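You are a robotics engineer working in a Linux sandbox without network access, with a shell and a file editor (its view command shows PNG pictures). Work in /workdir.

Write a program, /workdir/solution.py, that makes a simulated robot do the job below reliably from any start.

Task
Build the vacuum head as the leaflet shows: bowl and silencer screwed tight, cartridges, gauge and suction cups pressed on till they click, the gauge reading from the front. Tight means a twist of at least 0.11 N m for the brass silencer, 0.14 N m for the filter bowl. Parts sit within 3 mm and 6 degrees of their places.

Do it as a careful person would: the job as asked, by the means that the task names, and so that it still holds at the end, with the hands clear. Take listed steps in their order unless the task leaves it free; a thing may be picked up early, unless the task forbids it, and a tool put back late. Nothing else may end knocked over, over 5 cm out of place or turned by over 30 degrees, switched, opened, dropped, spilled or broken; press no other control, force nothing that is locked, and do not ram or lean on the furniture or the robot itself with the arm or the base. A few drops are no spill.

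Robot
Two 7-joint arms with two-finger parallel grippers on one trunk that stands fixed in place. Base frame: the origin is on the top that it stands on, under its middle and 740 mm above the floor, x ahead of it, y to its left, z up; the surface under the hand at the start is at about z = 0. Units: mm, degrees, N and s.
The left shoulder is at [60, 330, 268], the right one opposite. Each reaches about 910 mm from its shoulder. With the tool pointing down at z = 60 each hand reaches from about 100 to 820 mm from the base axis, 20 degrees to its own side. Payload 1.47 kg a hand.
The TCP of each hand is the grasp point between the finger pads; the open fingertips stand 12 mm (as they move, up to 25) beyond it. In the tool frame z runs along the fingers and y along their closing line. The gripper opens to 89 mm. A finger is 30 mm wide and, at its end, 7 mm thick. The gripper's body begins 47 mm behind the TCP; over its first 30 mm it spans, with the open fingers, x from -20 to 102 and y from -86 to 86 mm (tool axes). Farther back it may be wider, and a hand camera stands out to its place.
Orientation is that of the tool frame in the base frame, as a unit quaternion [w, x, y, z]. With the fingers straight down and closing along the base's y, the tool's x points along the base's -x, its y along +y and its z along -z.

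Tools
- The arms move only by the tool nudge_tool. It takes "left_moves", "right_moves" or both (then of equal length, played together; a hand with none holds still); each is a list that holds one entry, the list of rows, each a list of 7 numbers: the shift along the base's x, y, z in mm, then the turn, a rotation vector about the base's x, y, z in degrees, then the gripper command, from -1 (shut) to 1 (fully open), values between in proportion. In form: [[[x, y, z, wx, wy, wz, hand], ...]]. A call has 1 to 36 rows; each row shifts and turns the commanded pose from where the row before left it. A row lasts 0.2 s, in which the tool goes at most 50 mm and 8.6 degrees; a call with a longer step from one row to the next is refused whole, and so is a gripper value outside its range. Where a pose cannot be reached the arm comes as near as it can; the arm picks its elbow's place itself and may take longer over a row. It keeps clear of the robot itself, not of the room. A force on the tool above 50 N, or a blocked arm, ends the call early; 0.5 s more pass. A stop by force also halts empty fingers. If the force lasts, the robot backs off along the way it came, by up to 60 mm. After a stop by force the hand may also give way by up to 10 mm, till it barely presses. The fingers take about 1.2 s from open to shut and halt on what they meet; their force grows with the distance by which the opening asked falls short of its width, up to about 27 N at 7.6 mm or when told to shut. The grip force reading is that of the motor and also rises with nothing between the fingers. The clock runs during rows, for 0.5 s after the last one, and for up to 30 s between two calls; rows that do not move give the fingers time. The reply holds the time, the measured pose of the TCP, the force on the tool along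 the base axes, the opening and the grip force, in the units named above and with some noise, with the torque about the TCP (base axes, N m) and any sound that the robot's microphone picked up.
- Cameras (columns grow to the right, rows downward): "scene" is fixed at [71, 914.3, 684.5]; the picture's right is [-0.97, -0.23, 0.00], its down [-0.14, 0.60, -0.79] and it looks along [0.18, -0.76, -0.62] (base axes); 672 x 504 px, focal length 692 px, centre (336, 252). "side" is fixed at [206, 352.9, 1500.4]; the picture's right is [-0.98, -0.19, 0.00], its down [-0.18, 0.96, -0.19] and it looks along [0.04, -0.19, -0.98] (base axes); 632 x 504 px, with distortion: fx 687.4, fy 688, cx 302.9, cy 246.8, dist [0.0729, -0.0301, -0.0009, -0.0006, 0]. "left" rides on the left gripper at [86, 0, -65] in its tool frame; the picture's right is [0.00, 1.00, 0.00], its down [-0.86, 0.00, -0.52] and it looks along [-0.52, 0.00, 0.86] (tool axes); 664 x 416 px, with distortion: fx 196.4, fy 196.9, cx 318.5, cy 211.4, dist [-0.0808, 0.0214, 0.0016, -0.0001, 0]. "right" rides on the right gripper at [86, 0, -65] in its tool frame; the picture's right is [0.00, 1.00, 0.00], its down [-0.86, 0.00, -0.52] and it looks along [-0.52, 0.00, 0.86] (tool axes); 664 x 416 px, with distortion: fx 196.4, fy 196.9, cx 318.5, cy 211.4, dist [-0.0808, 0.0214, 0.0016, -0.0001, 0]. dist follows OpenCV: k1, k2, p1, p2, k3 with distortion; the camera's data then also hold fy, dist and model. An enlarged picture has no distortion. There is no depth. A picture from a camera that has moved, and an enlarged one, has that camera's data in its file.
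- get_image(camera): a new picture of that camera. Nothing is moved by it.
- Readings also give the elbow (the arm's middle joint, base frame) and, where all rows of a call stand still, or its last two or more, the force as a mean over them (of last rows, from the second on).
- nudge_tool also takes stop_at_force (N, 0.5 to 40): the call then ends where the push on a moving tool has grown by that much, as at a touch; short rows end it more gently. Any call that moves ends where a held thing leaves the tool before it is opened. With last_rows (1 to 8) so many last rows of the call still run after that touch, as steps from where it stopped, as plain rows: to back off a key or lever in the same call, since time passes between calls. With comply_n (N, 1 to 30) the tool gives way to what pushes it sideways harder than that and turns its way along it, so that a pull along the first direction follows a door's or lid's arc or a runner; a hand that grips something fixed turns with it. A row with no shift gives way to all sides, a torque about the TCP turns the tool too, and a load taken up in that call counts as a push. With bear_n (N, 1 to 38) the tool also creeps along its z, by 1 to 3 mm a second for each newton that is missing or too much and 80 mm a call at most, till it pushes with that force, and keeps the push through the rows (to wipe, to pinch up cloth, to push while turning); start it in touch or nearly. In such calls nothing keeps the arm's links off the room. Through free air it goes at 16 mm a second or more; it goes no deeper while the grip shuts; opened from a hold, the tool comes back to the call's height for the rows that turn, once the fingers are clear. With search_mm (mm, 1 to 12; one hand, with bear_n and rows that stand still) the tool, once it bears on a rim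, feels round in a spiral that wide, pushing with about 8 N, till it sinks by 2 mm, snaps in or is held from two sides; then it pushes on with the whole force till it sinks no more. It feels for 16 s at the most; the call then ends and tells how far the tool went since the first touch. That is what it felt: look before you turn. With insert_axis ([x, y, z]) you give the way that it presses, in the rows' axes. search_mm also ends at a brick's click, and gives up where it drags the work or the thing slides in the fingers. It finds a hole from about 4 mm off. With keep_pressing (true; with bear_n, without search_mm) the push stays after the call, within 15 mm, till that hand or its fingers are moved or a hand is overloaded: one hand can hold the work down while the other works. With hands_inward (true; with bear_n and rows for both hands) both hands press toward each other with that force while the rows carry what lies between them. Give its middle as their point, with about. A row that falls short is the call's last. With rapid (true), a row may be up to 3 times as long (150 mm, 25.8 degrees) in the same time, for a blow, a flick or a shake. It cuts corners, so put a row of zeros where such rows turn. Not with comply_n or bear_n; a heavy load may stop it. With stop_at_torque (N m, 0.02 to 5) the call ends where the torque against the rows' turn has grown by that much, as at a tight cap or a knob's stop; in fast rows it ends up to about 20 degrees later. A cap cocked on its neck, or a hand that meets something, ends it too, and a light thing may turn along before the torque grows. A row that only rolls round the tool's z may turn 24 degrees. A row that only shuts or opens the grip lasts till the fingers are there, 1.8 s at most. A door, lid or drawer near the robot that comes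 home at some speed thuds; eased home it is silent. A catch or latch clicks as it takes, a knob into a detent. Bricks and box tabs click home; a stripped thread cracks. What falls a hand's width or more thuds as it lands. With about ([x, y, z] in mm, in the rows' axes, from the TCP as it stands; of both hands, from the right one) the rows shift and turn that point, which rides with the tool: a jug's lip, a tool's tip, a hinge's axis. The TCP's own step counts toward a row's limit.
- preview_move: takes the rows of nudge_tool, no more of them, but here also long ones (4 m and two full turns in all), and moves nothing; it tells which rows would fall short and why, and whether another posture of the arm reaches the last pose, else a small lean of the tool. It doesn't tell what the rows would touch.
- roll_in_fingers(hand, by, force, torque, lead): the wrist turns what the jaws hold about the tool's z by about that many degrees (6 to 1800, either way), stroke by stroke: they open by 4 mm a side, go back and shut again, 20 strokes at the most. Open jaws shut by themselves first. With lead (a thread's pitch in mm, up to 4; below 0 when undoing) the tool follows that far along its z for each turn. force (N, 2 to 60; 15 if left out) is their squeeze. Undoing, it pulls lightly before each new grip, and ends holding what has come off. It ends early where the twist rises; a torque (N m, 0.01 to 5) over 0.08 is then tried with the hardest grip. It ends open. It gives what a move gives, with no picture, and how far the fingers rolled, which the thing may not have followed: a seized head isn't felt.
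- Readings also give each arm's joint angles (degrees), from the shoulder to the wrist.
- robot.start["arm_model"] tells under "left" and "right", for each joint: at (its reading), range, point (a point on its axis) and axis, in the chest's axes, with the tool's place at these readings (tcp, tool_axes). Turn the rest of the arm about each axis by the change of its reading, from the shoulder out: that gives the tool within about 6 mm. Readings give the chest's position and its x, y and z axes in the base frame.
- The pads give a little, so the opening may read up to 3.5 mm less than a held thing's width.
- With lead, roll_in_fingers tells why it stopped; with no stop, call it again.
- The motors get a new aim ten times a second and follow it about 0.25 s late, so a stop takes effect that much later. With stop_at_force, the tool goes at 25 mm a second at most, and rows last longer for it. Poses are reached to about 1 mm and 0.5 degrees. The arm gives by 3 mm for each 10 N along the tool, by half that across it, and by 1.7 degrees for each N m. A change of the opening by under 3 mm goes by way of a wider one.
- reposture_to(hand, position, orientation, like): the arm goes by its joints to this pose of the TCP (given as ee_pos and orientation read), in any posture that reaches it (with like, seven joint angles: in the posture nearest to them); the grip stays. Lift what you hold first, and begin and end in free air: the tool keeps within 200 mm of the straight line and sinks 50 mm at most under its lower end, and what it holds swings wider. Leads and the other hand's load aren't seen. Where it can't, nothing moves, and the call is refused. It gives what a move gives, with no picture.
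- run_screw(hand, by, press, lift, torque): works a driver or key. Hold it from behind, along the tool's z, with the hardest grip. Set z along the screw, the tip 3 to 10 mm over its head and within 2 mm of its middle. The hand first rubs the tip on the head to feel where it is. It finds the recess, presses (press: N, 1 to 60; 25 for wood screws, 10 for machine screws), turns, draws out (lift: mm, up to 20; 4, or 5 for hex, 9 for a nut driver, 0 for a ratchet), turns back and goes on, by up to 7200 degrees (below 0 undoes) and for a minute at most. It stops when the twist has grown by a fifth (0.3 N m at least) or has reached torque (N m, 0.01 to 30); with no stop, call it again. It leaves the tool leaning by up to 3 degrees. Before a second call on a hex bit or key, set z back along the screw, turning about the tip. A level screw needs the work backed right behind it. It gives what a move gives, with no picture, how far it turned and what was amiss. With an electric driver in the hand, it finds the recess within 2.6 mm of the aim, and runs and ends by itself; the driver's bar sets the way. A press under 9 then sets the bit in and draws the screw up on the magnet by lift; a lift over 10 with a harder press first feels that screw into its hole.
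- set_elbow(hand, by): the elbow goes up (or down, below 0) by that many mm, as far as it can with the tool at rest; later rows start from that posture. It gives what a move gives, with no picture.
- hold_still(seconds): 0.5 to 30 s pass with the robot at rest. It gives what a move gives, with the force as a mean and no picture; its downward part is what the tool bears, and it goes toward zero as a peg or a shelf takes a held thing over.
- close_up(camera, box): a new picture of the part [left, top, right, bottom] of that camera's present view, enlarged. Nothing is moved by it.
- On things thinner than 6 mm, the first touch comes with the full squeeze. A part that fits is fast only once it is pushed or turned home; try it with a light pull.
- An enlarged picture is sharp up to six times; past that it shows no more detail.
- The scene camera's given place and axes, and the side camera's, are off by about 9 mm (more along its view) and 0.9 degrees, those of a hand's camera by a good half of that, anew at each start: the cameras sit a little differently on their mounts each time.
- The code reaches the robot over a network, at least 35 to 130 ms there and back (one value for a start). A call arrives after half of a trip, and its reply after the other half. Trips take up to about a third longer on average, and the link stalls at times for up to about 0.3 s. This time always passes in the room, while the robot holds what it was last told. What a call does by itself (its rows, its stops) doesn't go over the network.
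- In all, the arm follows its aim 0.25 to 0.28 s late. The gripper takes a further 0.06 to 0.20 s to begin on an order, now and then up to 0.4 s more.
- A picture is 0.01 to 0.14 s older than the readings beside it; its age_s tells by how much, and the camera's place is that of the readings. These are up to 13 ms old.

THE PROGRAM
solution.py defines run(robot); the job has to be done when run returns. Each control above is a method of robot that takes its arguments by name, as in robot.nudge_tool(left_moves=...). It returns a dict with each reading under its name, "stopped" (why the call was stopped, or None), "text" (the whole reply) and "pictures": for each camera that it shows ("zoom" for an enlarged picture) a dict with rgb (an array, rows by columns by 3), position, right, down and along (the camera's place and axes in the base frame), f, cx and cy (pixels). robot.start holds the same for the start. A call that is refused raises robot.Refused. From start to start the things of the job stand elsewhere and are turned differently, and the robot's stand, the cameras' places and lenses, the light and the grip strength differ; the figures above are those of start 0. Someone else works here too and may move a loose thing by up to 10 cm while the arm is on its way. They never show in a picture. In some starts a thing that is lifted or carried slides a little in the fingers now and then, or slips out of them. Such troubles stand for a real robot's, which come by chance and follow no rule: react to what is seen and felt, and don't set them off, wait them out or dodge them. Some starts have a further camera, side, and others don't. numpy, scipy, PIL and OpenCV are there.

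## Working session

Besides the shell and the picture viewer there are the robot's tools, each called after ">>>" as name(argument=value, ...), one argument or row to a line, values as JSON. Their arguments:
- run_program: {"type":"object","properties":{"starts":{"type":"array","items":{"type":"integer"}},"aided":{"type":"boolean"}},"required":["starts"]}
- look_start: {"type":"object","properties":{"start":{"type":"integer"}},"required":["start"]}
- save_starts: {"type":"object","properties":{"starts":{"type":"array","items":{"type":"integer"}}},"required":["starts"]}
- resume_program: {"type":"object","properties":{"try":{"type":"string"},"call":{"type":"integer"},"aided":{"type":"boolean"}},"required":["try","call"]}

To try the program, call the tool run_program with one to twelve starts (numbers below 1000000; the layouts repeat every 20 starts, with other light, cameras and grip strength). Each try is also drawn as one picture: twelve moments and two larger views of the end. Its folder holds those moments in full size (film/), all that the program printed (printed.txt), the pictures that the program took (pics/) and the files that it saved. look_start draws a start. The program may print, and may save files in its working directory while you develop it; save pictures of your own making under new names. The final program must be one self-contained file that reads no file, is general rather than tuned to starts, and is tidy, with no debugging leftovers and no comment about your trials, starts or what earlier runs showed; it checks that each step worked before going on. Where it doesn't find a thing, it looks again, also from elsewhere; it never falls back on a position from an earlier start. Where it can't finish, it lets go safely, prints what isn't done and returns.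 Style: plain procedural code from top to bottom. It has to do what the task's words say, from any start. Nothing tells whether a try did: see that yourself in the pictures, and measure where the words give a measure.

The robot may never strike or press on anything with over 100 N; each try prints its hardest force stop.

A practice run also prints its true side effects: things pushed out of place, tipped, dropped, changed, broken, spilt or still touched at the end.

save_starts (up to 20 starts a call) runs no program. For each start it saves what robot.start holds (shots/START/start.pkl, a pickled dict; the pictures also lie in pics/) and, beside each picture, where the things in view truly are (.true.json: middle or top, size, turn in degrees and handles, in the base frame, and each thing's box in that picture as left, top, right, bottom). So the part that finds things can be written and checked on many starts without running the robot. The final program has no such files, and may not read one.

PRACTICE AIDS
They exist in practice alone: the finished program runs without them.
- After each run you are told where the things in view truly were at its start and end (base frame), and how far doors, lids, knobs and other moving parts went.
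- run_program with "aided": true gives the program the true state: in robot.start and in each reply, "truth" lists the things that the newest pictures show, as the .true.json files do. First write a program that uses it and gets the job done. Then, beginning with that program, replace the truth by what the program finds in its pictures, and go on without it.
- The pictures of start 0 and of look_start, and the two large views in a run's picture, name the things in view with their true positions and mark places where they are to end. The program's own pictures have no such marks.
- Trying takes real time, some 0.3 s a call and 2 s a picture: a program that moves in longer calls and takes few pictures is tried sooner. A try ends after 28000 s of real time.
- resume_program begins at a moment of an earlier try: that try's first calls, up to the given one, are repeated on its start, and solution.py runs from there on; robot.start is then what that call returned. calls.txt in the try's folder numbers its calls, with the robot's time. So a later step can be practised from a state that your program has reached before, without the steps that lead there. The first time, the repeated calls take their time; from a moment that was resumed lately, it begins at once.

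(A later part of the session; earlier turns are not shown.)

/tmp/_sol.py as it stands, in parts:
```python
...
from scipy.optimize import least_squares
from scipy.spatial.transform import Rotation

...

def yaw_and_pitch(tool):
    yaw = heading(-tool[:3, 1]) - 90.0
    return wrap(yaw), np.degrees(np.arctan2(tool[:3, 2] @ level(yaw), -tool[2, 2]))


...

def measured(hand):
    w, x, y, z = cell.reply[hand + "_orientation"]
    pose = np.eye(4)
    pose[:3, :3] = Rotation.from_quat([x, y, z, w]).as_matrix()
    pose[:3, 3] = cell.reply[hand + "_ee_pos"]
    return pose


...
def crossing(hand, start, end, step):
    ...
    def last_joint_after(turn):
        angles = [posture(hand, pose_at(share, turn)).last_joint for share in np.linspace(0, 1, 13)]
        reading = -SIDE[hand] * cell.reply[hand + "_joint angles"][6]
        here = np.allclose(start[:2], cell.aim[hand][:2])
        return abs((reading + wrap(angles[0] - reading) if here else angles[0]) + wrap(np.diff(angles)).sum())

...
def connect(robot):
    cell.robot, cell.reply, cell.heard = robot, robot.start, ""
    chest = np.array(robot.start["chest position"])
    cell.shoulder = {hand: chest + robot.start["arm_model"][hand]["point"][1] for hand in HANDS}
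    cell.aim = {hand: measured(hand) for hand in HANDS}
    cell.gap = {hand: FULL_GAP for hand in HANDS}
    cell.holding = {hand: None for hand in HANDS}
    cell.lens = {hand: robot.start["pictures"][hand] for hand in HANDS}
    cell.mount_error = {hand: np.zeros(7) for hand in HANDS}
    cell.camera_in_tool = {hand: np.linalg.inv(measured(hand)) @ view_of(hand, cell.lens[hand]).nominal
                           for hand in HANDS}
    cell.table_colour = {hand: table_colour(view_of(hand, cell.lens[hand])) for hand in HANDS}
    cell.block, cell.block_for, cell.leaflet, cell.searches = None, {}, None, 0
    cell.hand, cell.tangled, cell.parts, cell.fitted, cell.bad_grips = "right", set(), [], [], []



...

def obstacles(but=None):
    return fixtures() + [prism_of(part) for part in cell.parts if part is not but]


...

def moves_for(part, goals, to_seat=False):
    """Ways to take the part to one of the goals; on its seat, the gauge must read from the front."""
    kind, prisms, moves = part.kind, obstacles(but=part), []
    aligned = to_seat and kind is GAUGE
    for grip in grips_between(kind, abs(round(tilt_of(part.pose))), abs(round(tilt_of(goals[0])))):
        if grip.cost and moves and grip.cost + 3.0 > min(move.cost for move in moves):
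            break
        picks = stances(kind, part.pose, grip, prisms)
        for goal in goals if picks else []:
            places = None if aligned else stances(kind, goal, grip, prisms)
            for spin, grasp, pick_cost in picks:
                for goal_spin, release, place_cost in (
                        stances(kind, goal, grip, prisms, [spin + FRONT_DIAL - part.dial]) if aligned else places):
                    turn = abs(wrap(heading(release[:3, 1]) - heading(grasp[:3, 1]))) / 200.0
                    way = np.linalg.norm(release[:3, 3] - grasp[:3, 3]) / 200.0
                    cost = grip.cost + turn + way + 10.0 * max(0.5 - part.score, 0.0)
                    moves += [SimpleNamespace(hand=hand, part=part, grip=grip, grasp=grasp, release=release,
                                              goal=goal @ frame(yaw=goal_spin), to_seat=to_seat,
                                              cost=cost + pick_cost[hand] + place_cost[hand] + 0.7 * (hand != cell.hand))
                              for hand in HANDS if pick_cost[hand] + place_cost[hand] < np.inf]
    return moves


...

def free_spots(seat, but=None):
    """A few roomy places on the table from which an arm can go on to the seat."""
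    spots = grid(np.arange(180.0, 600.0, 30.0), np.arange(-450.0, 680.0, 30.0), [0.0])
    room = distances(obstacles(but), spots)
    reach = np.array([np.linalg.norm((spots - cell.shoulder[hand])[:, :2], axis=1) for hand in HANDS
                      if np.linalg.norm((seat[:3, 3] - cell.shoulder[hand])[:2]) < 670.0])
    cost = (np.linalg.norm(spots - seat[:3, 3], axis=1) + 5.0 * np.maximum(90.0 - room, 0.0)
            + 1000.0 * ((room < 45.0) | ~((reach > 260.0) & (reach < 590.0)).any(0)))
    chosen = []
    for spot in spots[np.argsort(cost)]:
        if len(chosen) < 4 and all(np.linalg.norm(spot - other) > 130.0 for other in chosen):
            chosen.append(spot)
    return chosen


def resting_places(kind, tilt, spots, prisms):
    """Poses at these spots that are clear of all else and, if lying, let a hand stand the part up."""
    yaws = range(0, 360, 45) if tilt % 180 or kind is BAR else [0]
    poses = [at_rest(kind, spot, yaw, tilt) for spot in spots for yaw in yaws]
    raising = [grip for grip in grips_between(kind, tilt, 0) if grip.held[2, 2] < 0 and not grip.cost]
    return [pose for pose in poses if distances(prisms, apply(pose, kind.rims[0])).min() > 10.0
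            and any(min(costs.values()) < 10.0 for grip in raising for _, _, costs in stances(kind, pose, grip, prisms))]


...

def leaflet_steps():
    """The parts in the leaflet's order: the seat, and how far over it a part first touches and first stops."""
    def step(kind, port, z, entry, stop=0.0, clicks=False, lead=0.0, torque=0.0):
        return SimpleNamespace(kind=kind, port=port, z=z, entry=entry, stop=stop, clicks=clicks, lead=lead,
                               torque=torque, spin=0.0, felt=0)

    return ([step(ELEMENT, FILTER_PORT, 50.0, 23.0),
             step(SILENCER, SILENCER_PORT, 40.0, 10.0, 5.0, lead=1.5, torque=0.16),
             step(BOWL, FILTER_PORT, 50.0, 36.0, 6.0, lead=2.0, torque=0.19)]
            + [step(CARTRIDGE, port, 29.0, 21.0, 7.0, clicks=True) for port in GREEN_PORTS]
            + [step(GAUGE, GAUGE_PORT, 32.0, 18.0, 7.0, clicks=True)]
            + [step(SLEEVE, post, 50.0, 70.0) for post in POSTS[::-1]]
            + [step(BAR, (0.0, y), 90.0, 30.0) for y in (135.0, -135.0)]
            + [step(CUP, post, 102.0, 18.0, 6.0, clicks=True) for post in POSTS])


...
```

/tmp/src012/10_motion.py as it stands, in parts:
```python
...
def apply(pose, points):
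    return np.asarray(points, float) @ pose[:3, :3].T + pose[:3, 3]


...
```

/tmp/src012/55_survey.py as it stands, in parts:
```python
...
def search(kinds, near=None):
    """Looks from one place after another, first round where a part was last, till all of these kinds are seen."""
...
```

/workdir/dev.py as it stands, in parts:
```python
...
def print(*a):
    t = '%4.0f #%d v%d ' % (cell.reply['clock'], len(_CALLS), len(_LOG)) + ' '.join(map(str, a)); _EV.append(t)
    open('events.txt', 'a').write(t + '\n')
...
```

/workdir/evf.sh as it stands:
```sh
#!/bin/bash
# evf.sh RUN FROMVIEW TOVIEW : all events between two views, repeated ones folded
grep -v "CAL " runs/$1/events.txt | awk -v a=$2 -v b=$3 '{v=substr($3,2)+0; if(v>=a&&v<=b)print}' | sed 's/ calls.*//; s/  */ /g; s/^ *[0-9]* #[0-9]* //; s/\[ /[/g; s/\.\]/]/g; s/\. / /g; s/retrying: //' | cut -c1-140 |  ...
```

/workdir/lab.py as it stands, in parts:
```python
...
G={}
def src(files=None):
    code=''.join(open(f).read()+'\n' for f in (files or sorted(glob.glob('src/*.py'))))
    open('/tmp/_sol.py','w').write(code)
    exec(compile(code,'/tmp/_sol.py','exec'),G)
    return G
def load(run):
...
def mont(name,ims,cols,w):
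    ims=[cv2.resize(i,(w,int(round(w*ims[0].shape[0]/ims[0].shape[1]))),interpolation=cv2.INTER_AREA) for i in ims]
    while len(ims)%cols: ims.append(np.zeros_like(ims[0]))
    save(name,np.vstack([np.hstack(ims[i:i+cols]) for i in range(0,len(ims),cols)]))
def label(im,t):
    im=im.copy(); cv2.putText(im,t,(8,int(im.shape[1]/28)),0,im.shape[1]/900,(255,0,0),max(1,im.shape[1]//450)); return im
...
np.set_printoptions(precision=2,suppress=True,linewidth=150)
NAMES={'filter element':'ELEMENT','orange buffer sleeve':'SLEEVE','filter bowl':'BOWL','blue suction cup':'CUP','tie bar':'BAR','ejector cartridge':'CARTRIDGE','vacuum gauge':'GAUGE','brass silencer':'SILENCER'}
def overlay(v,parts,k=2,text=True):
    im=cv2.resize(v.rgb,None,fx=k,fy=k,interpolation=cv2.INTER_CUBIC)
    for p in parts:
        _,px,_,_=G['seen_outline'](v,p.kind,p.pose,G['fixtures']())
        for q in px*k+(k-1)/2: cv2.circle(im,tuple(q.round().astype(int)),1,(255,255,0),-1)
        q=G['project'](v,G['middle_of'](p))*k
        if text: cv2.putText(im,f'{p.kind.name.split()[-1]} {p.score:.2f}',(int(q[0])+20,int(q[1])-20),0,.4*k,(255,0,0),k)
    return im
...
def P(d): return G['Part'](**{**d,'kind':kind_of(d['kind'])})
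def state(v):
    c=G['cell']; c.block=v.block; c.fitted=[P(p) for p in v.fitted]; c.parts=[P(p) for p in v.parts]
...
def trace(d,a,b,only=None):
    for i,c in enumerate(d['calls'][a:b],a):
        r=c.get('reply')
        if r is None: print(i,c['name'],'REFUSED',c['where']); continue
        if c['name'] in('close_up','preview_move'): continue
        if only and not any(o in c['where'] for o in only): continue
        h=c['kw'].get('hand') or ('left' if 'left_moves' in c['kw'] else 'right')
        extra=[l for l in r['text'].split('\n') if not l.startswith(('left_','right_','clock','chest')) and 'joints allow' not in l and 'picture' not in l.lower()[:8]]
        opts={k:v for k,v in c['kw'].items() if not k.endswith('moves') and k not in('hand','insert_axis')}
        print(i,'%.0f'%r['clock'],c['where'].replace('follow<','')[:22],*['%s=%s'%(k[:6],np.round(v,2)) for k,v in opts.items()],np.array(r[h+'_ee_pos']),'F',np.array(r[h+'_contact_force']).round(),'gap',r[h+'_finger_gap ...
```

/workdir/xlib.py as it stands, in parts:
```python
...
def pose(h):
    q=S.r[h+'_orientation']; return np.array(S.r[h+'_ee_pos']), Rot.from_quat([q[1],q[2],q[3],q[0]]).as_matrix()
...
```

```bash
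cd /workdir && cat > /tmp/a.py <<'E'
from lab import *
src(); c=G['cell']
for run,k,kind in (('012_start103',36,'SILENCER'),('012_start104',153,'CUP')):
    V,d=load(run); v=V[k]; state(v); c.hand='left'
    a,b=V[k-1].ncall,v.ncall
    import collections
    print(collections.Counter((x['name'],x['where'][:40]) for x in d['calls'][a:b]))
    for x in d['calls'][a:b]:
        if x['name']=='preview_move': print(len(list(x['kw'].values())[0][0]),x.get('reply',{}).get('text','REFUSED')[:260].replace('\n',' '))
    p=G['known'](G[kind])[0]; step=G['leaflet_steps']()[len(c.fitted)]; seat=G['seat_of'](step)
    sp=G['free_spots'](seat,p); print(sp)
    goals=G['resting_places'](p.kind,0.0,sp,G['obstacles'](p)); print(len(goals))
    M=G['moves_for'](p,goals); print(len(M),[(m.hand,round(m.cost,1),np.round(G['yaw_and_pitch'](m.grasp))) for m in sorted(M,key=lambda m:m.cost)[:3]])
E
python3 - < /tmp/a.py | cut -c1-330 | awk '!s[substr($0,1,150)]++' | head -50
```

```text
Counter({('preview_move', 'reachable<first_feasible<move_aside<next'): 4, ('nudge_tool', 'command<follow<travel<park'): 1, ('nudge_tool', 'command<follow<travel<look_down_on'): 1, ('close_up', 'look<look<look_down_on<pick'): 1})
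21 right hand would fall short: row 19, 20, 21 (row 19: the arm would meet the other arm; short by 9.0 mm and 0.0 degrees; no clear posture reaches the last pose from here; it does with the tool turned by [0.0, 15.0, 0.0] degrees about the base axes)
21 left hand would fall short: row 17, 18, 19, 20, 21 (row 17: joint 4 at its end (1 is at the shoulder); short by 17.0 mm and 13.0 degrees; another posture of the arm reaches the last pose)
16 every row is in reach
28 every row is in reach
[array([ 570., -300.,    0.]), array([480., -90.,   0.]), array([480.,  60.,   0.]), array([360., 300.,   0.])]
4
68 [('right', np.float64(9.0), array([180., -40.])), ('right', np.float64(9.2), array([180., -40.])), ('right', np.float64(9.3), array([180., -40.]))]
Counter({('preview_move', 'reachable<first_feasible<move_aside<next'): 6, ('nudge_tool', 'command<follow<travel<park'): 1, ('set_elbow', 'command<lift_elbow<travel<park'): 1, ('nudge_tool', 'command<follow<travel<look_down_on'): 1, ('close_up', 'look<look<look_down_on<pick'): 1})
15 left hand would fall short: row 7, 8, 9, 10, 11, 12, 13, 14, 15 (row 7: the arm would meet the other arm; short by 12.0 mm and 6.0 degrees; no clear posture reaches the last pose from here; it does with the tool turned by [0.0, -15.0, 0.0] degrees about the ba
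19 left hand would fall short: row 13, 14, 15, 16, 17, 18, 19 (row 13: the arm would meet the other arm; short by 4.0 mm and 14.0 degrees; another posture of the arm reaches the last pose)
21 right hand would fall short: row 11, 12, 13, 14, 15, 17, 18, 19, 20, 21 (row 11: joint 2, 4 at its end (1 is at the shoulder); short by 25.0 mm and 4.0 degrees; another posture of the arm reaches the last pose)
20 right hand would fall short: row 17, 18, 19, 20 (row 17: joint 4 at its end (1 is at the shoulder); short by 8.0 mm and 6.0 degrees; no clear posture reaches the last pose from here; it does with the tool turned by [-12.0, 0.0, -10.0] degrees about the base ax
33 every row is in reach
23 every row is in reach
[array([ 270., -180.,    0.]), array([ 390., -240.,    0.]), array([ 510., -300.,    0.]), array([180., -60.,   0.])]
542 [('left', np.float64(8.2), array([ 1., 45.])), ('left', np.float64(8.5), array([ 1., 50.])), ('left', np.float64(8.7), array([-179.,  -40.]))]
```

```bash
cd /workdir && cat > /tmp/a.py <<'E'
from lab import *
src(); c=G['cell']
import re,collections
d=pickle.load(open('runs/012_start103/log.pkl','rb'))
print({k:(np.round(v,1).tolist() if not isinstance(v,str) else v) for k,v in d['start']['arm_model']['left'].items()})
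rows=[]
for f in sorted(glob.glob('runs/01[012]*/log.pkl')):
    d=pickle.load(open(f,'rb'))
    class R: start=d['start']
    G['connect'](R); last=d['start']
    for x in d['calls']:
        r=x.get('reply')
        if r and x['name']!='preview_move' and 'left_ee_pos' in r: last=r
        if x['name']=='preview_move' and r:
            (k,mv),=x['kw'].items(); h=k.split('_')[0]; c.reply=last; T=G['measured'](h); poses=[]
            for row in mv[0]:
                T=T.copy(); T[:3,3]+=row[:3]; T[:3,:3]=G['Rotation'].from_rotvec(row[3:6],degrees=True).as_matrix()@T[:3,:3]; poses.append(T)
            m=re.search(r'\(row (\d+): ([^;]*);',r['text'])
            bad=re.search(r'fall short: row ([\d, ]+)',r['text']); bad=[int(s) for s in bad[1].replace(',',' ').split()] if bad else []
            rows.append(dict(run=f[5:-8],hand=h,poses=poses,first=m and int(m[1])-1,why=m and m[2],bad=bad,text=r['text'],joints=last[h+'_joint angles'],other=last[G['OTHER'][h]+'_joint angles']))
pickle.dump(rows,open('/tmp/prev.pkl','wb'))
print(len(rows),collections.Counter(r['why'] for r in rows))
E
python3 - < /tmp/a.py
```

```text
Traceback (most recent call last):
  File "<stdin>", line 5, in <module>
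numpy._core._exceptions._UFuncOutputCastingError: Cannot cast ufunc 'multiply' output from dtype('float64') to dtype('bool') with casting rule 'same_kind'
```

```bash
cd /workdir && sed -i "s/^print({k:(np.round.*/print(d['start']['arm_model']['left']); print(d['start']['arm_model']['right']['point'],d['start']['arm_model']['right']['axis'][:2])/" /tmp/a.py && python3 - < /tmp/a.py | cut -c1-1500
```

```text
{'at': [46.65, -12.71, -7.32, 111.53, -1.63, 81.09, -140.25], 'range': [[-175.0, 175.0], [-116.0, 118.0], [-175.0, 175.0], [-3.0, 181.0], [-175.0, 175.0], [-95.0, 178.0], [-175.0, 175.0]], 'point': [[60.0, 330.0, 0.0], [60.0, 330.0, 0.0], [15.7, 376.9, 285.9], [55.5, 344.5, 297.3], [326.2, 122.2, 320.8], [326.2, 122.2, 320.8], [384.6, 73.6, 223.8]], 'axis': [[0.0, 0.0, -1.0], [0.7272, 0.6864, 0.0], [0.1511, -0.16, -0.9755], [0.6359, 0.7712, -0.028], [-0.7595, 0.6319, 0.1549], [0.6396, 0.7687, 0.0001], [-0.0001, -0.0001, 1.0]], 'slides': [False, False, False, False, False, False, False], 'tcp': [384.6, 73.6, 74.0], 'tool_axes': [[-1.0, 0.0002, -0.0001], [0.0002, 1.0, 0.0001], [0.0001, 0.0001, -1.0]]}
[[60.0, -330.0, 0.0], [60.0, -330.0, 0.0], [71.5, -529.8, 214.0], [113.1, -505.4, 234.6], [384.5, -300.7, 322.8], [384.5, -300.7, 322.8], [438.8, -247.6, 225.8]] [[0.0, 0.0, 1.0], [-0.9984, -0.0573, 0.0]]
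2655 Counter({None: 1912, 'the arm would meet the other arm': 615, "the arm would meet the robot's body": 37, 'joint 2, 4 at its end (1 is at the shoulder)': 37, 'joint 4 at its end (1 is at the shoulder)': 36, 'the arm is stretched': 14, 'joint 2, 7 at its end (1 is at the shoulder)': 3, 'joint 3 at its end (1 is at the shoulder)': 1})
```

```bash
cd /workdir && cat > /tmp/a.py <<'E'
from lab import *
src(); c=G['cell']
import re,collections
d=pickle.load(open('runs/012_start103/log.pkl','rb'))
class R: start=d['start']
G['connect'](R)
rows=pickle.load(open('/tmp/prev.pkl','rb'))
import matplotlib; matplotlib.use('Agg')
E
python3 - < /tmp/a.py 2>&1 | tail -1; cat > /tmp/a.py <<'E'
from lab import *
src(); c=G['cell']
import re,collections
d=pickle.load(open('runs/012_start103/log.pkl','rb'))
class R: start=d['start']
G['connect'](R)
rows=pickle.load(open('/tmp/prev.pkl','rb'))
def feat(h,T):
    a=G['posture'](h,T); own=c.shoulder[h]; oth=c.shoulder[G['OTHER'][h]]
    cam=G['camera_at'](h,T)
    return dict(span=a.span,tcp_own=np.linalg.norm((T[:3,3]-own)[:2]),w_own=np.linalg.norm((a.wrist-own)[:2]),wz=a.wrist[2],cam_own=np.linalg.norm((cam-own)[:2]),cam_oth=np.linalg.norm((cam-oth)[:2]),w_oth=np.linalg.norm((a.wrist-oth)[:2]),j7=a.last_joint,pitch=G['yaw_and_pitch'](T)[1],z=T[2,3])
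by=collections.defaultdict(list)
for r in rows:
    if r['why']: by[r['why'][:28]].append((r,feat(r['hand'],r['poses'][r['first']])))
    else: by['ok end'].append((r,feat(r['hand'],r['poses'][-1])))
for k,L in by.items():
    print(k,len(L))
    if len(L)>5:
      for f in L[0][1]: print('   ',f,np.percentile([x[1][f] for x in L],[0,5,25,50,75,95,100]).round())
L=by['the arm would meet the other']
print(collections.Counter(x[0]['run'] for x in L)); print(collections.Counter(min(x[0]['first'],5) for x in L))
E
python3 - < /tmp/a.py
```

```text
ModuleNotFoundError: No module named 'matplotlib'
ok end 1912
    span [116. 216. 323. 405. 481. 573. 613.]
    tcp_own [112. 288. 389. 486. 554. 672. 800.]
    w_own [116. 215. 318. 403. 476. 569. 613.]
    wz [143. 231. 272. 293. 332. 390. 394.]
    cam_own [186. 341. 442. 535. 595. 724. 812.]
    cam_oth [ 102.  203.  291.  459.  672.  883. 1319.]
    w_oth [ 149.  215.  299.  456.  633.  806. 1187.]
    j7 [-159. -102.  -41.    5.   55.  121.  166.]
    pitch [-46. -40.  -0.   0.   0.  45.  53.]
    z [ 23.  27.  31.  47.  85. 143. 147.]
the arm would meet the other 615
    span [333. 420. 474. 500. 552. 596. 627.]
    tcp_own [376. 487. 538. 550. 625. 709. 727.]
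    w_own [319. 410. 425. 481. 528. 582. 597.]
    wz [246. 314. 346. 374. 416. 553. 585.]
    cam_own [422. 453. 541. 580. 632. 767. 790.]
    cam_oth [ 88. 123. 161. 212. 251. 279. 351.]
    w_oth [137. 166. 201. 224. 250. 269. 357.]
    j7 [-134.  -98.  -65.   31.   88.  132.  155.]
    pitch [-45. -40. -15.  -0.  14.  31.  53.]
    z [ 56. 117. 125. 130. 177. 320. 337.]
the arm is stretched 14
    span [652. 654. 658. 661. 663. 672. 677.]
    tcp_own [675. 678. 732. 741. 759. 771. 779.]
    w_own [598. 605. 650. 655. 657. 665. 668.]
    wz [332. 335. 354. 361. 376. 523. 527.]
    cam_own [645. 706. 753. 761. 786. 800. 800.]
    cam_oth [172. 209. 339. 390. 443. 465. 485.]
    w_oth [228. 228. 264. 291. 359. 385. 411.]
    j7 [-79. -79. -74. -62.  42. 100. 118.]
    pitch [-2. -1.  1. 16. 25. 29. 29.]
    z [124. 124. 125. 126. 129. 295. 322.]
the arm would meet the robot 37
    span [108. 108. 114. 174. 352. 524. 546.]
    tcp_own [106. 115. 184. 240. 430. 652. 668.]
    w_own [ 96. 108. 113. 126. 331. 522. 525.]
    wz [240. 256. 278. 352. 383. 400. 566.]
    cam_own [101. 185. 187. 212. 403. 607. 707.]
    cam_oth [ 97. 208. 337. 523. 525. 711. 755.]
    w_oth [200. 218. 361. 545. 563. 692. 718.]
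    j7 [-118.  -32.   78.  120.  140.  152.  155.]
    pitch [-40. -26. -24.  11.  50.  50.  50.]
    z [ 29.  47.  76. 130. 145. 184. 322.]
joint 2, 4 at its end (1 is  37
    span [ 81.  88.  92.  93.  97. 105. 112.]
    tcp_own [238. 239. 239. 239. 240. 249. 281.]
    w_own [34. 39. 63. 64. 67. 72. 74.]
    wz [313. 320. 335. 336. 341. 366. 372.]
    cam_own [162. 172. 269. 274. 275. 275. 276.]
    cam_oth [431. 461. 630. 661. 693. 694. 696.]
    w_oth [614. 616. 630. 631. 646. 684. 686.]
    j7 [-111.  -71.   48.   49.   59.   89.  166.]
    pitch [-40. -36.  32.  32.  34.  38.  40.]
    z [136. 144. 152. 152. 157. 215. 216.]
joint 4 at its end (1 is at  36
    span [78. 79. 81. 88. 91. 95. 95.]
    tcp_own [240. 242. 243. 245. 274. 283. 285.]
    w_own [65. 68. 74. 77. 80. 83. 84.]
    wz [292. 294. 301. 312. 313. 315. 318.]
    cam_own [170. 170. 171. 174. 176. 178. 256.]
    cam_oth [504. 516. 519. 522. 641. 652. 654.]
    w_oth [581. 585. 588. 590. 647. 648. 648.]
    j7 [-97. -96. -95. -92. 136. 166. 167.]
    pitch [-40. -40. -39. -39. -38. -37.  42.]
    z [114. 126. 126. 126. 132. 171. 171.]
joint 2, 7 at its end (1 is  3
joint 3 at its end (1 is at  1
Counter({'012_start106': 164, '010_start1': 85, '012_start100': 50, '012_start104': 45, '012_start103': 38, '011_start18': 36, '012_start107': 29, '011_start19': 28, '011_start6': 20, '012_start108': 20, '012_start114': 20, '012_start102': 19, '012_start109': 14, '011_start16': 13, '010_start5': 10, '011_start1': 7, '012_start111': 5, '010_start2': 4, '012_start101': 4, '011_start5': 2, '010_start12': 1, '010_start13': 1})
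Counter({5: 537, 2: 27, 4: 21, 3: 20, 1: 10})
```

```bash
cd /workdir && cat > /tmp/a.py <<'E'
from lab import *
src(); c=G['cell']; Rot=G['Rotation']
import re,collections
d=pickle.load(open('runs/012_start103/log.pkl','rb'))
class R: start=d['start']
G['connect'](R)
rows=pickle.load(open('/tmp/prev.pkl','rb'))
AM=d['start']['arm_model']; chest=np.array(d['start']['chest position'])
def fk(h,q):
    m=AM[h]; P=np.array(m['point']+[m['tcp']],float); A=np.array(m['axis'],float)
    for j in range(7):
        r=Rot.from_rotvec(A[j]/np.linalg.norm(A[j])*(q[j]-m['at'][j]),degrees=True); P[j+1:]=r.apply(P[j+1:]-P[j])+P[j]
        if j<6: A[j+1:]=r.apply(A[j+1:])
    return P+chest
out=[]
for r in rows:
    h=r['hand']; o=G['OTHER'][h]; P=fk(o,r['other'])
    if r['why'] and 'other arm' not in r['why']: continue
    idx=[r['first']] if r['why'] else range(len(r['poses']))
    best=None
    for i in idx:
        T=r['poses'][i]; a=G['posture'](h,T)
        mine=np.concatenate([np.linspace(a.elbow,a.wrist,8),np.linspace(T[:3,3]-247*T[:3,2],T[:3,3],7),[G['camera_at'](h,T)]])
        oth=np.concatenate([np.linspace(P[0]*[1,1,0],P[0],6),np.linspace(P[1],P[2],6),np.linspace(P[3],P[4],6)])
        D=np.linalg.norm(mine[:,None]-oth,axis=2); k=np.unravel_index(D.argmin(),D.shape)
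        if best is None or D.min()<best[0]: best=(D.min(),k[0],k[1],P[3][0],P[3][1]*G['SIDE'][o],P[3][2],r['other'][0])
    out.append((bool(r['why']),*best))
out=np.array(out,float)
for lo in range(80,340,20):
    s=(out[:,1]>=lo)&(out[:,1]<lo+20); print(lo,s.sum(),int(out[s,0].sum()))
f=out[out[:,0]>0]
print(collections.Counter(map(tuple,f[:,2:4].astype(int))).most_common(12))
print(collections.Counter(map(tuple,(f[:,4:8]/25).round().astype(int)*25)).most_common(10))
g=out[out[:,0]==0]; print(collections.Counter(map(tuple,(g[:,4:8]/25).round().astype(int)*25)).most_common(10))
E
python3 - < /tmp/a.py | sed 's/np.int64//g; s/(\(-\?[0-9]*\))/\1/g'
```

```text
80 0 0
100 42 30
120 100 91
140 298 205
160 497 232
180 155 57
200 47 0
220 65 0
240 116 0
260 76 0
280 74 0
300 79 0
320 38 0
[((15, 3), 90), ((8, 5), 72), ((8, 8), 70), ((14, 3), 42), ((15, 4), 37), ((13, 4), 36), ((12, 8), 32), ((13, 3), 29), ((8, 9), 26), ((8, 7), 25), ((11, 9), 22), ((12, 4), 16)]
[((0, 225, 550, -50), 199), ((-25, 250, 550, -50), 132), ((-50, 275, 525, -25), 93), ((-50, 250, 525, -50), 82), ((-75, 275, 525, -25), 44), ((75, 200, 525, -100), 22), ((-25, 225, 550, -50), 20), ((-50, 275, 525, -50), 16), ((-50, 250, 550, -50), 4), ((50, 200, 525, 100), 3)]
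[((-50, 250, 525, -50), 375), ((-50, 275, 525, -25), 371), ((0, 225, 550, -50), 341), ((-25, 250, 550, -50), 244), ((-175, 400, 450, -175), 174), ((-75, 275, 525, -25), 131), ((-50, 275, 525, -50), 71), ((-50, 250, 550, -50), 62), ((50, 200, 525, 100), 44), ((75, 200, 525, 100), 28)]
```

```bash
cd /workdir && for a in "103 110 206" "105 35 100" "106 80 110" "107 14 30" "108 14 78" "108 164 305" "109 29 115" "111 67 110"; do set -- $a; echo "== $a"; N=13 ./evf.sh 012_start$1 $2 $3 | sed 's/ grasp.*//'; done
```

```text
== 103 110 206
v110 CHAOS filter bowl let go at [398 45 180]
v110 dropped on purpose
v127 PLAN filter bowl None
v127 UNTANGLE left [-40.7, -35.4, -16.9, 149.6, -10.8, 64.7, 9.9]
v127 UNTANGLE right [-41.8, -35.1, -16.4, 149.1, -10.3, 65.3, 9.4]
v155 UNTANGLE left [-35.5, -35.7, -21.3, 148.9, -13.6, 65.8, 12.5]
v155 UNTANGLE right [-31.6, -37.3, -25.5, 149.1, -16.3, 66.3, 14.4]
v183 FAILED filter bowl
v183 PLAN cartridge right seat=1 cost 8.4 at [222 33 25] tilt 0
v185 CHAOS cartridge let go at [231 32 127]
v186 PLAN cartridge right seat=1 cost 8.5 at [223 79 25] tilt 0
v189 SLID cartridge [0 0 0] tilt -0.0 gap 20.8 TRUE off [-1.2 0 2 ] tilt 0
v190 SEAT cartridge felt 1 height 1.9
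== 105 35 100
v35 CHAOS filter bowl let go at [412 347 141]
v35 dropped on purpose
v36 PLAN filter bowl right seat=0 cost 10.9 at [394 291 22] tilt 94
v38 SETDOWN right [390 240 0] 0
v38 the right arm fell short
v38 UNTANGLE right [-120.3, -74.1, 128.4, 26.4, -100.2, -72.5, 114.6]
v38 while clearing up: reposture_to was refused: it found no way there; nothing moved
v38 UNTANGLE right [-101.5, -75.1, 83.8, 34.8, -91.5, -81.2, 174.9]
v39 PLAN filter bowl left seat=0 cost 0.9 at [385 269 22] tilt 94
v41 SETDOWN left [390 261 23] 94
v42 SLID filter bowl [0 0 0] tilt -0.0 gap 40.3 TRUE off [-0.3 -0.3 0.8] tilt 94
v43 PLAN filter bowl left seat=0 cost 0.0 at [392 241 22] tilt 94
v46 SLID filter bowl [0 0 0] tilt -0.0 gap 40.1 TRUE off [0 -0.5 0.5] tilt 94
== 106 80 110
v80 CHAOS sleeve let go at [339 92 216]
v80 dropped on purpose
v81 PLAN sleeve left seat=1 cost 4.6 at [284 40 20] tilt 0
v85 SEAT sleeve felt 1 height -1.2
v85 PLAN sleeve left seat=0 cost 33.3 at [240 263 11] tilt 90
v86 the sleeve is not as it was
v87 PLAN sleeve left seat=0 cost 19.1 at [241 257 11] tilt 90
v89 PLAN sleeve OTHER tie bar right seat=0 cost 4.1 at [198 238 6] tilt 0
v91 SETDOWN right [210 150 0] 0
v93 PLAN sleeve right seat=0 cost 9.9 at [242 184 11] tilt 90
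v94 the hand touched something on its way to the sleeve
v94 PLAN sleeve right seat=0 cost 15.1 at [242 186 11] tilt 90
v95 PLAN sleeve right seat=0 cost 21.9 at [242 187 11] tilt 90
== 107 14 30
v16 SEAT filter element felt 1 height -0.1
v16 PLAN silencer left seat=1 cost 0.9 at [223 32 34] tilt 0
v18 the left arm was stopped: stopped in row 1 (left hand): the held thing left the tool; the commanded pose is now the measured one
v19 PLAN silencer left seat=1 cost 1.0 at [222 31 34] tilt 0
v21 the left arm was stopped: stopped in row 2 (left hand): the held thing left the tool; the commanded pose is now the measured one
v23 PLAN silencer left seat=0 cost 21.5 at [292 67 11] tilt 91
v25 the silencer has moved
v27 PLAN silencer left seat=0 cost 21.5 at [292 68 11] tilt 91
v29 SETDOWN left [360 -186 12] -91
v30 SLID silencer [0 0 0] tilt -0.0 gap 48.3 TRUE off [-0.2 0.4 -0.6] tilt 91
== 108 14 78
v14 CHAOS filter element let go at [456 41 147]
v14 dropped on purpose
v15 PLAN filter element left seat=0 cost 32.3 at [463 171 12] tilt 90
v16 the filter element is not as it was
v18 PLAN filter element left seat=0 cost 38.3 at [464 169 12] tilt 90
v21 PLAN filter element left seat=0 cost 45.6 at [463 169 12] tilt 90
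v33 PLAN filter element left seat=0 cost 69.0 at [463 169 12] tilt 90
v70 FAILED filter element
v70 PLAN silencer left seat=1 cost 0.9 at [273 -18 34] tilt 0
v74 SEAT silencer felt 1 height -0.3
v74 PLAN filter bowl left seat=1 cost 1.5 at [484 327 22] tilt 0
v78 SEAT filter bowl felt 1 height 0.3
v78 PLAN cartridge left seat=1 cost 8.5 at [273 78 25] tilt 0
== 108 164 305
v164 CHAOS tie bar let go at [421 135 170]
v164 dropped on purpose
v166 PLAN tie bar left seat=1 cost 1.7 at [349 269 6] tilt 0
v170 SEAT tie bar felt 1 height -1.1
v170 PLAN tie bar None
v170 UNTANGLE left [-38.9, -36.0, -18.7, 149.2, -11.7, 65.8, 10.9]
v170 UNTANGLE right [-45.2, -34.7, -13.0, 149.2, -8.3, 65.2, 7.4]
v199 PLAN tie bar right seat=1 cost 3.4 at [413 -802 6] tilt 0
v200 the tie bar is not as it was
v202 PLAN tie bar DRAG OTHER tie bar on edge right seat=0 cost -20.0 at [334 -869 14] tilt 0
v215 PLAN tie bar right seat=1 cost 5.5 at [414 -802 6] tilt 0
v219 PLAN tie bar DRAG OTHER tie bar on edge right seat=0 cost -20.0 at [446 -813 14] tilt 0
v223 PLAN tie bar DRAG OTHER tie bar on edge right seat=0 cost -19.7 at [488 -818 14] tilt 0
== 109 29 115
v29 CHAOS silencer let go at [420 -31 125]
v29 dropped on purpose
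v30 PLAN silencer left seat=0 cost 10.5 at [393 -32 61] tilt 91
v32 SETDOWN left [246 -210 12] 91
v33 SLID silencer [0 0 0] tilt 0.0 gap 20.9 TRUE off [-1.2 -0.1 -0.2] tilt 91
v34 PLAN silencer left seat=0 cost 14.6 at [271 -209 11] tilt 91
v36 SETDOWN left [270 -210 0] 0
v38 nudge_tool was refused: row 1 steps farther than a row can; nothing moved
v38 FAILED silencer
v38 PLAN filter bowl left seat=1 cost 2.0 at [505 437 22] tilt 0
v42 SEAT filter bowl felt 1 height -1.2
v42 PLAN cartridge left seat=1 cost 8.4 at [274 79 25] tilt 0
v44 CHAOS cartridge let go at [387 69 151]
== 111 67 110
v67 CHAOS gauge let go at [388 -113 126]
v67 dropped on purpose
v68 PLAN gauge None
v68 UNTANGLE left [-62.3, -33.7, 2.1, 149.6, 1.4, 63.9, -1.6]
v68 UNTANGLE right [-50.2, -34.2, -8.8, 149.4, -5.5, 64.3, 4.7]
v75 UNTANGLE left [-34.8, -36.1, -22.4, 148.9, -14.1, 66.1, 12.7]
v75 UNTANGLE right [-51.9, -33.9, -7.2, 149.1, -4.2, 64.8, 4.1]
v82 FAILED gauge
v82 PLAN sleeve right seat=1 cost 2.2 at [231 196 20] tilt 0
v84 CHAOS sleeve let go at [336 -71 217]
v85 PLAN sleeve left seat=1 cost 3.5 at [646 294 20] tilt 0
v89 SEAT sleeve felt 1 height 0.7
v89 PLAN sleeve left seat=1 cost 3.5 at [559 414 20] tilt 0
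```

```bash
cd /workdir && cat > /tmp/a.py <<'E'
from lab import *
src(); c=G['cell']
for run,k in (('012_start109',36),('012_start105',38)):
    V,d=load(run); a=V[k-1].ncall
    for i,x in enumerate(d['calls'][a:a+11],a):
        r=x.get('reply'); h=x['kw'].get('hand') or ('left' if 'left_moves' in x['kw'] else 'right')
        if x['name']=='close_up': continue
        mv=x['kw'].get(h+'_moves')
        if r is None: print(i,'REFUSED',x['name'],x['where'],mv and np.round(mv[0][:2],1).tolist()); continue
        c.reply=r; T=G['measured'](h)
        print(i,x['name'][:5],x['where'][15:40],mv and len(mv[0]),T[:3,3].round(),np.round(G['yaw_and_pitch'](T)),'roll',round(T[2,1],2),np.round(r[h+'_joint angles']),round(G['posture'](h,T).span),[l[:150] for l in r['text'].split('\n') if 'short' in l or 'stopped' in l])
E
python3 - < /tmp/a.py | cut -c1-330
```

```text
145 nudge set_gap<close_on 1 [ 288. -209.   31.] [180.  45.] roll -0.0 [  51.   60.    5.   64.   31.   87. -136.] 607 []
146 nudge glide<rise 4 [ 288. -208.   70.] [-180.   45.] roll 0.0 [  50.   56.    5.   65.   31.   89. -135.] 605 []
147 nudge travel<set_down 21 [ 255. -198.   66.] [150. -46.] roll -0.0 [103.  26. -30. 123. -86.  20. -50.] 400 []
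149 nudge glide<set_down 3 [ 254. -198.   50.] [150. -46.] roll -0.0 [103.  29. -29. 122. -89.  20. -47.] 404 []
150 nudge glide<set_down 15 [ 253. -198.   42.] [150. -46.] roll -0.0 [104.  31. -31. 122. -89.  18. -45.] 405 ["stopped in row 13 (left hand): the force on the tool changed by as much as was asked; the commanded pose now lies on the row's line, as far along as t"]
151 nudge set_gap<let_go 1 [ 253. -198.   42.] [150. -46.] roll -0.0 [104.  31. -31. 122. -89.  18. -45.] 405 []
152 nudge glide<rise 6 [ 253. -197.  107.] [150. -45.] roll -0.0 [103.  20. -30. 125. -80.  23. -60.] 393 []
154 nudge travel<overview 36 [ 253. -198.  177.] [162. -44.] roll -0.0 [103.  13. -24. 121. -57.  39. -75.] 419 ['left hand out of reach, approached as far as the arm can: row 7 (row 7: the arm would meet the other arm; short by 3.0 mm and 5.0 degrees)']
155 REFUSED nudge_tool command<follow<travel<overview [[-0.1, -1.7, 134.8, 46.8, 0.2, -136.2, 1.0], [-0.0, -0.1, 4.4, 0.5, -1.1, 7.1, 1.0]]
164 nudge set_gap<close_on 1 [390. 273.  36.] [74. 50.] roll -0.0 [-108.  -56.  150.   99.  -51.  -40.   52.] 504 []
165 nudge glide<rise 4 [390. 273.  74.] [74. 50.] roll -0.0 [-109.  -49.  152.  100.  -58.  -37.   56.] 492 []
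166 nudge travel<set_down 33 [387. 264. 124.] [99. 34.] roll 0.0 [-120.  -74.  132.   30. -103.  -70.  113.] 510 ['right hand out of reach, approached as far as the arm can: row 9 (row 9: the arm is stretched; short by 1.0 mm and 7.0 degrees)']
167 nudge glide<rise 2 [385. 264. 139.] [99. 34.] roll 0.0 [-120.  -74.  128.   26. -100.  -72.  115.] 509 []
168 nudge glide<untangle 11 [385. 264. 140.] [99. 34.] roll 0.0 [-120.  -74.  128.   26. -100.  -73.  115.] 509 ['right hand out of reach, approached as far as the arm can: row 1 (row 1: the arm is stretched; short by 19.0 mm and 0.0 degrees)']
169 REFUSED reposture_to command<untangle<untangle<recover None
170 nudge glide<recover 36 [385. 264.  44.] [99. 34.] roll 0.0 [-112.  -80.  121.   45.  -85.  -68.   98.] 512 ["stopped in row 35 (right hand): the force on the tool changed by as much as was asked; the commanded pose now lies on the row's line, as far along as "]
171 nudge set_gap<let_go 1 [385. 263.  44.] [99. 34.] roll 0.0 [-112.  -79.  121.   46.  -85.  -68.   98.] 511 []
172 nudge glide<rise 6 [386. 263. 108.] [99. 34.] roll 0.0 [-113.  -76.  117.   41.  -87.  -73.  105.] 508 []
173 nudge travel<overview 27 [376. 244. 188.] [48. 25.] roll 0.0 [-102.  -75.   84.   34.  -91.  -81.  176.] 500 ['right hand out of reach, approached as far as the arm can: row 10 (row 10: joint 7 at its end (1 is at the shoulder); short by 9.0 mm and 7.0 degrees)']
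174 nudge glide<rise 1 [376. 244. 190.] [48. 25.] roll 0.0 [-102.  -75.   84.   35.  -92.  -81.  175.] 500 []
```

```bash
cd /workdir && cat > /tmp/a.py <<'E'
from lab import *
src(); c=G['cell']
ims=[]
V,d=load('012_start108')
for k in (199,170,165,15):
    v=V[k]; state(v); c.parts=[P(p) for p in V[k+1].parts]; ims.append(label(overlay(v,c.parts),'108 v%d'%k))
for run,k in (('012_start103',110),('012_start101',44)):
    V,d=load(run); v=V[k]; state(v); c.parts=[P(p) for p in V[k+1].parts]; ims.append(label(overlay(v,c.parts),run+' v%d'%k))
mont('/tmp/m.png',ims,2,760)
E
rm -f /tmp/m.png; python3 - < /tmp/a.py
```

```text
(no output)
```

View /tmp/m.png

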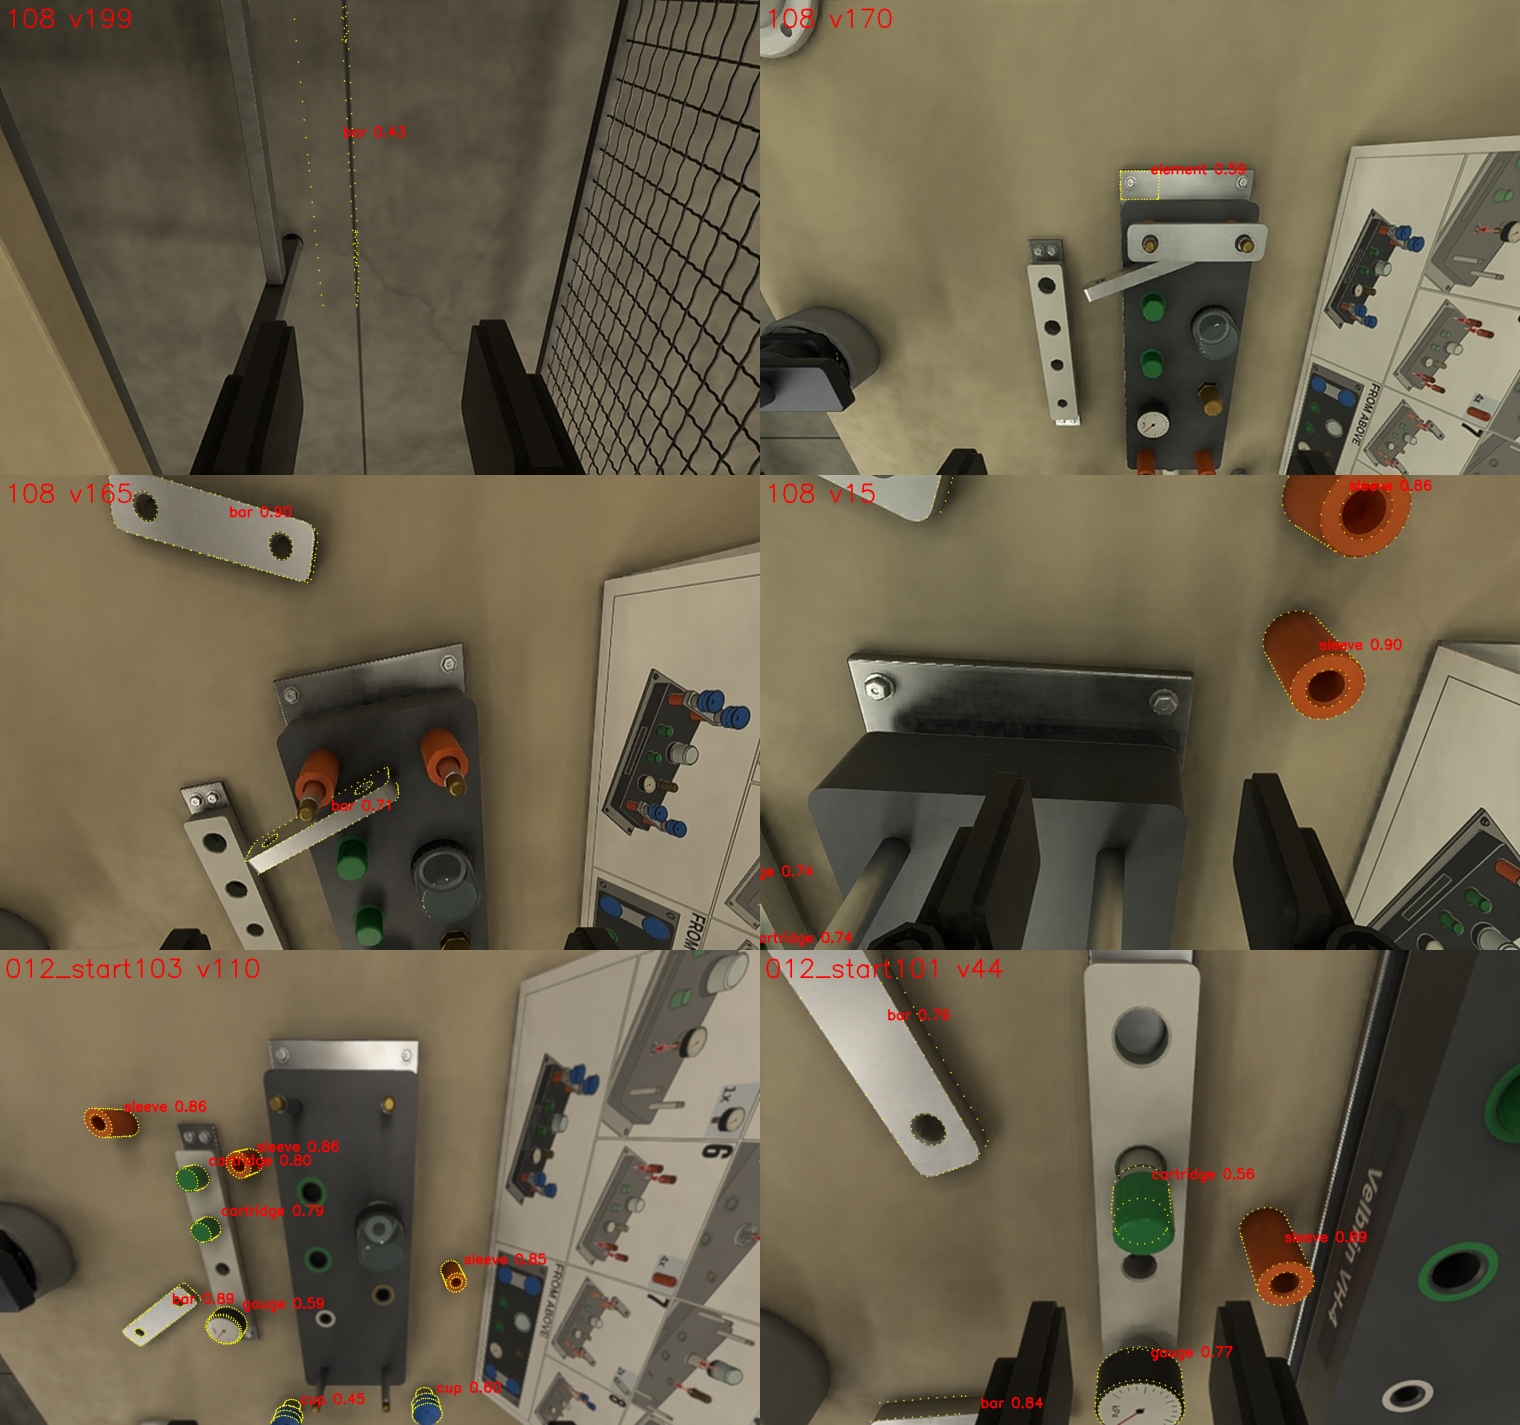

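```bash
cd /workdir
cat > /tmp/a.py <<'E'
from lab import *
src(); c=G['cell']
ims=[]
for run in ('012_start108','012_start101','012_start105'):
    V,d=load(run)
    xs,ys=np.meshgrid(np.arange(900,-300,-4.),np.arange(1100,-1100,-4.),indexing='ij')
    pts=np.stack([xs,ys,0*xs],-1); acc=np.zeros(xs.shape+(3,)); best=np.full(xs.shape,1e9)
    for v in V:
        if not v.tag.startswith('overview'): continue
        px=G['project'](v,pts); pose=G['camera_pose'](v)[0]; ok=G['in_picture'](v,px,3)&((pts-pose[:3,3])@pose[:3,2]>50)&(px[...,1]<v.rgb.shape[0]*.8)
        dist=np.linalg.norm(pts-pose[:3,3],axis=-1); ok&=dist<best
        acc[ok]=G['nearest'](v.rgb,px)[ok]; best[ok]=dist[ok]
    im=acc.astype(np.uint8)
    for y in (-700,700,900): im[:,int((1100-y)/4)]=(255,0,0)
    for x in (0,700): im[int((900-x)/4)]=(255,0,0)
    ims.append(im)
mont('/tmp/m.png',ims,3,550)
E
rm -f /tmp/m.png; python3 - < /tmp/a.py
```

```text
(no output)
```

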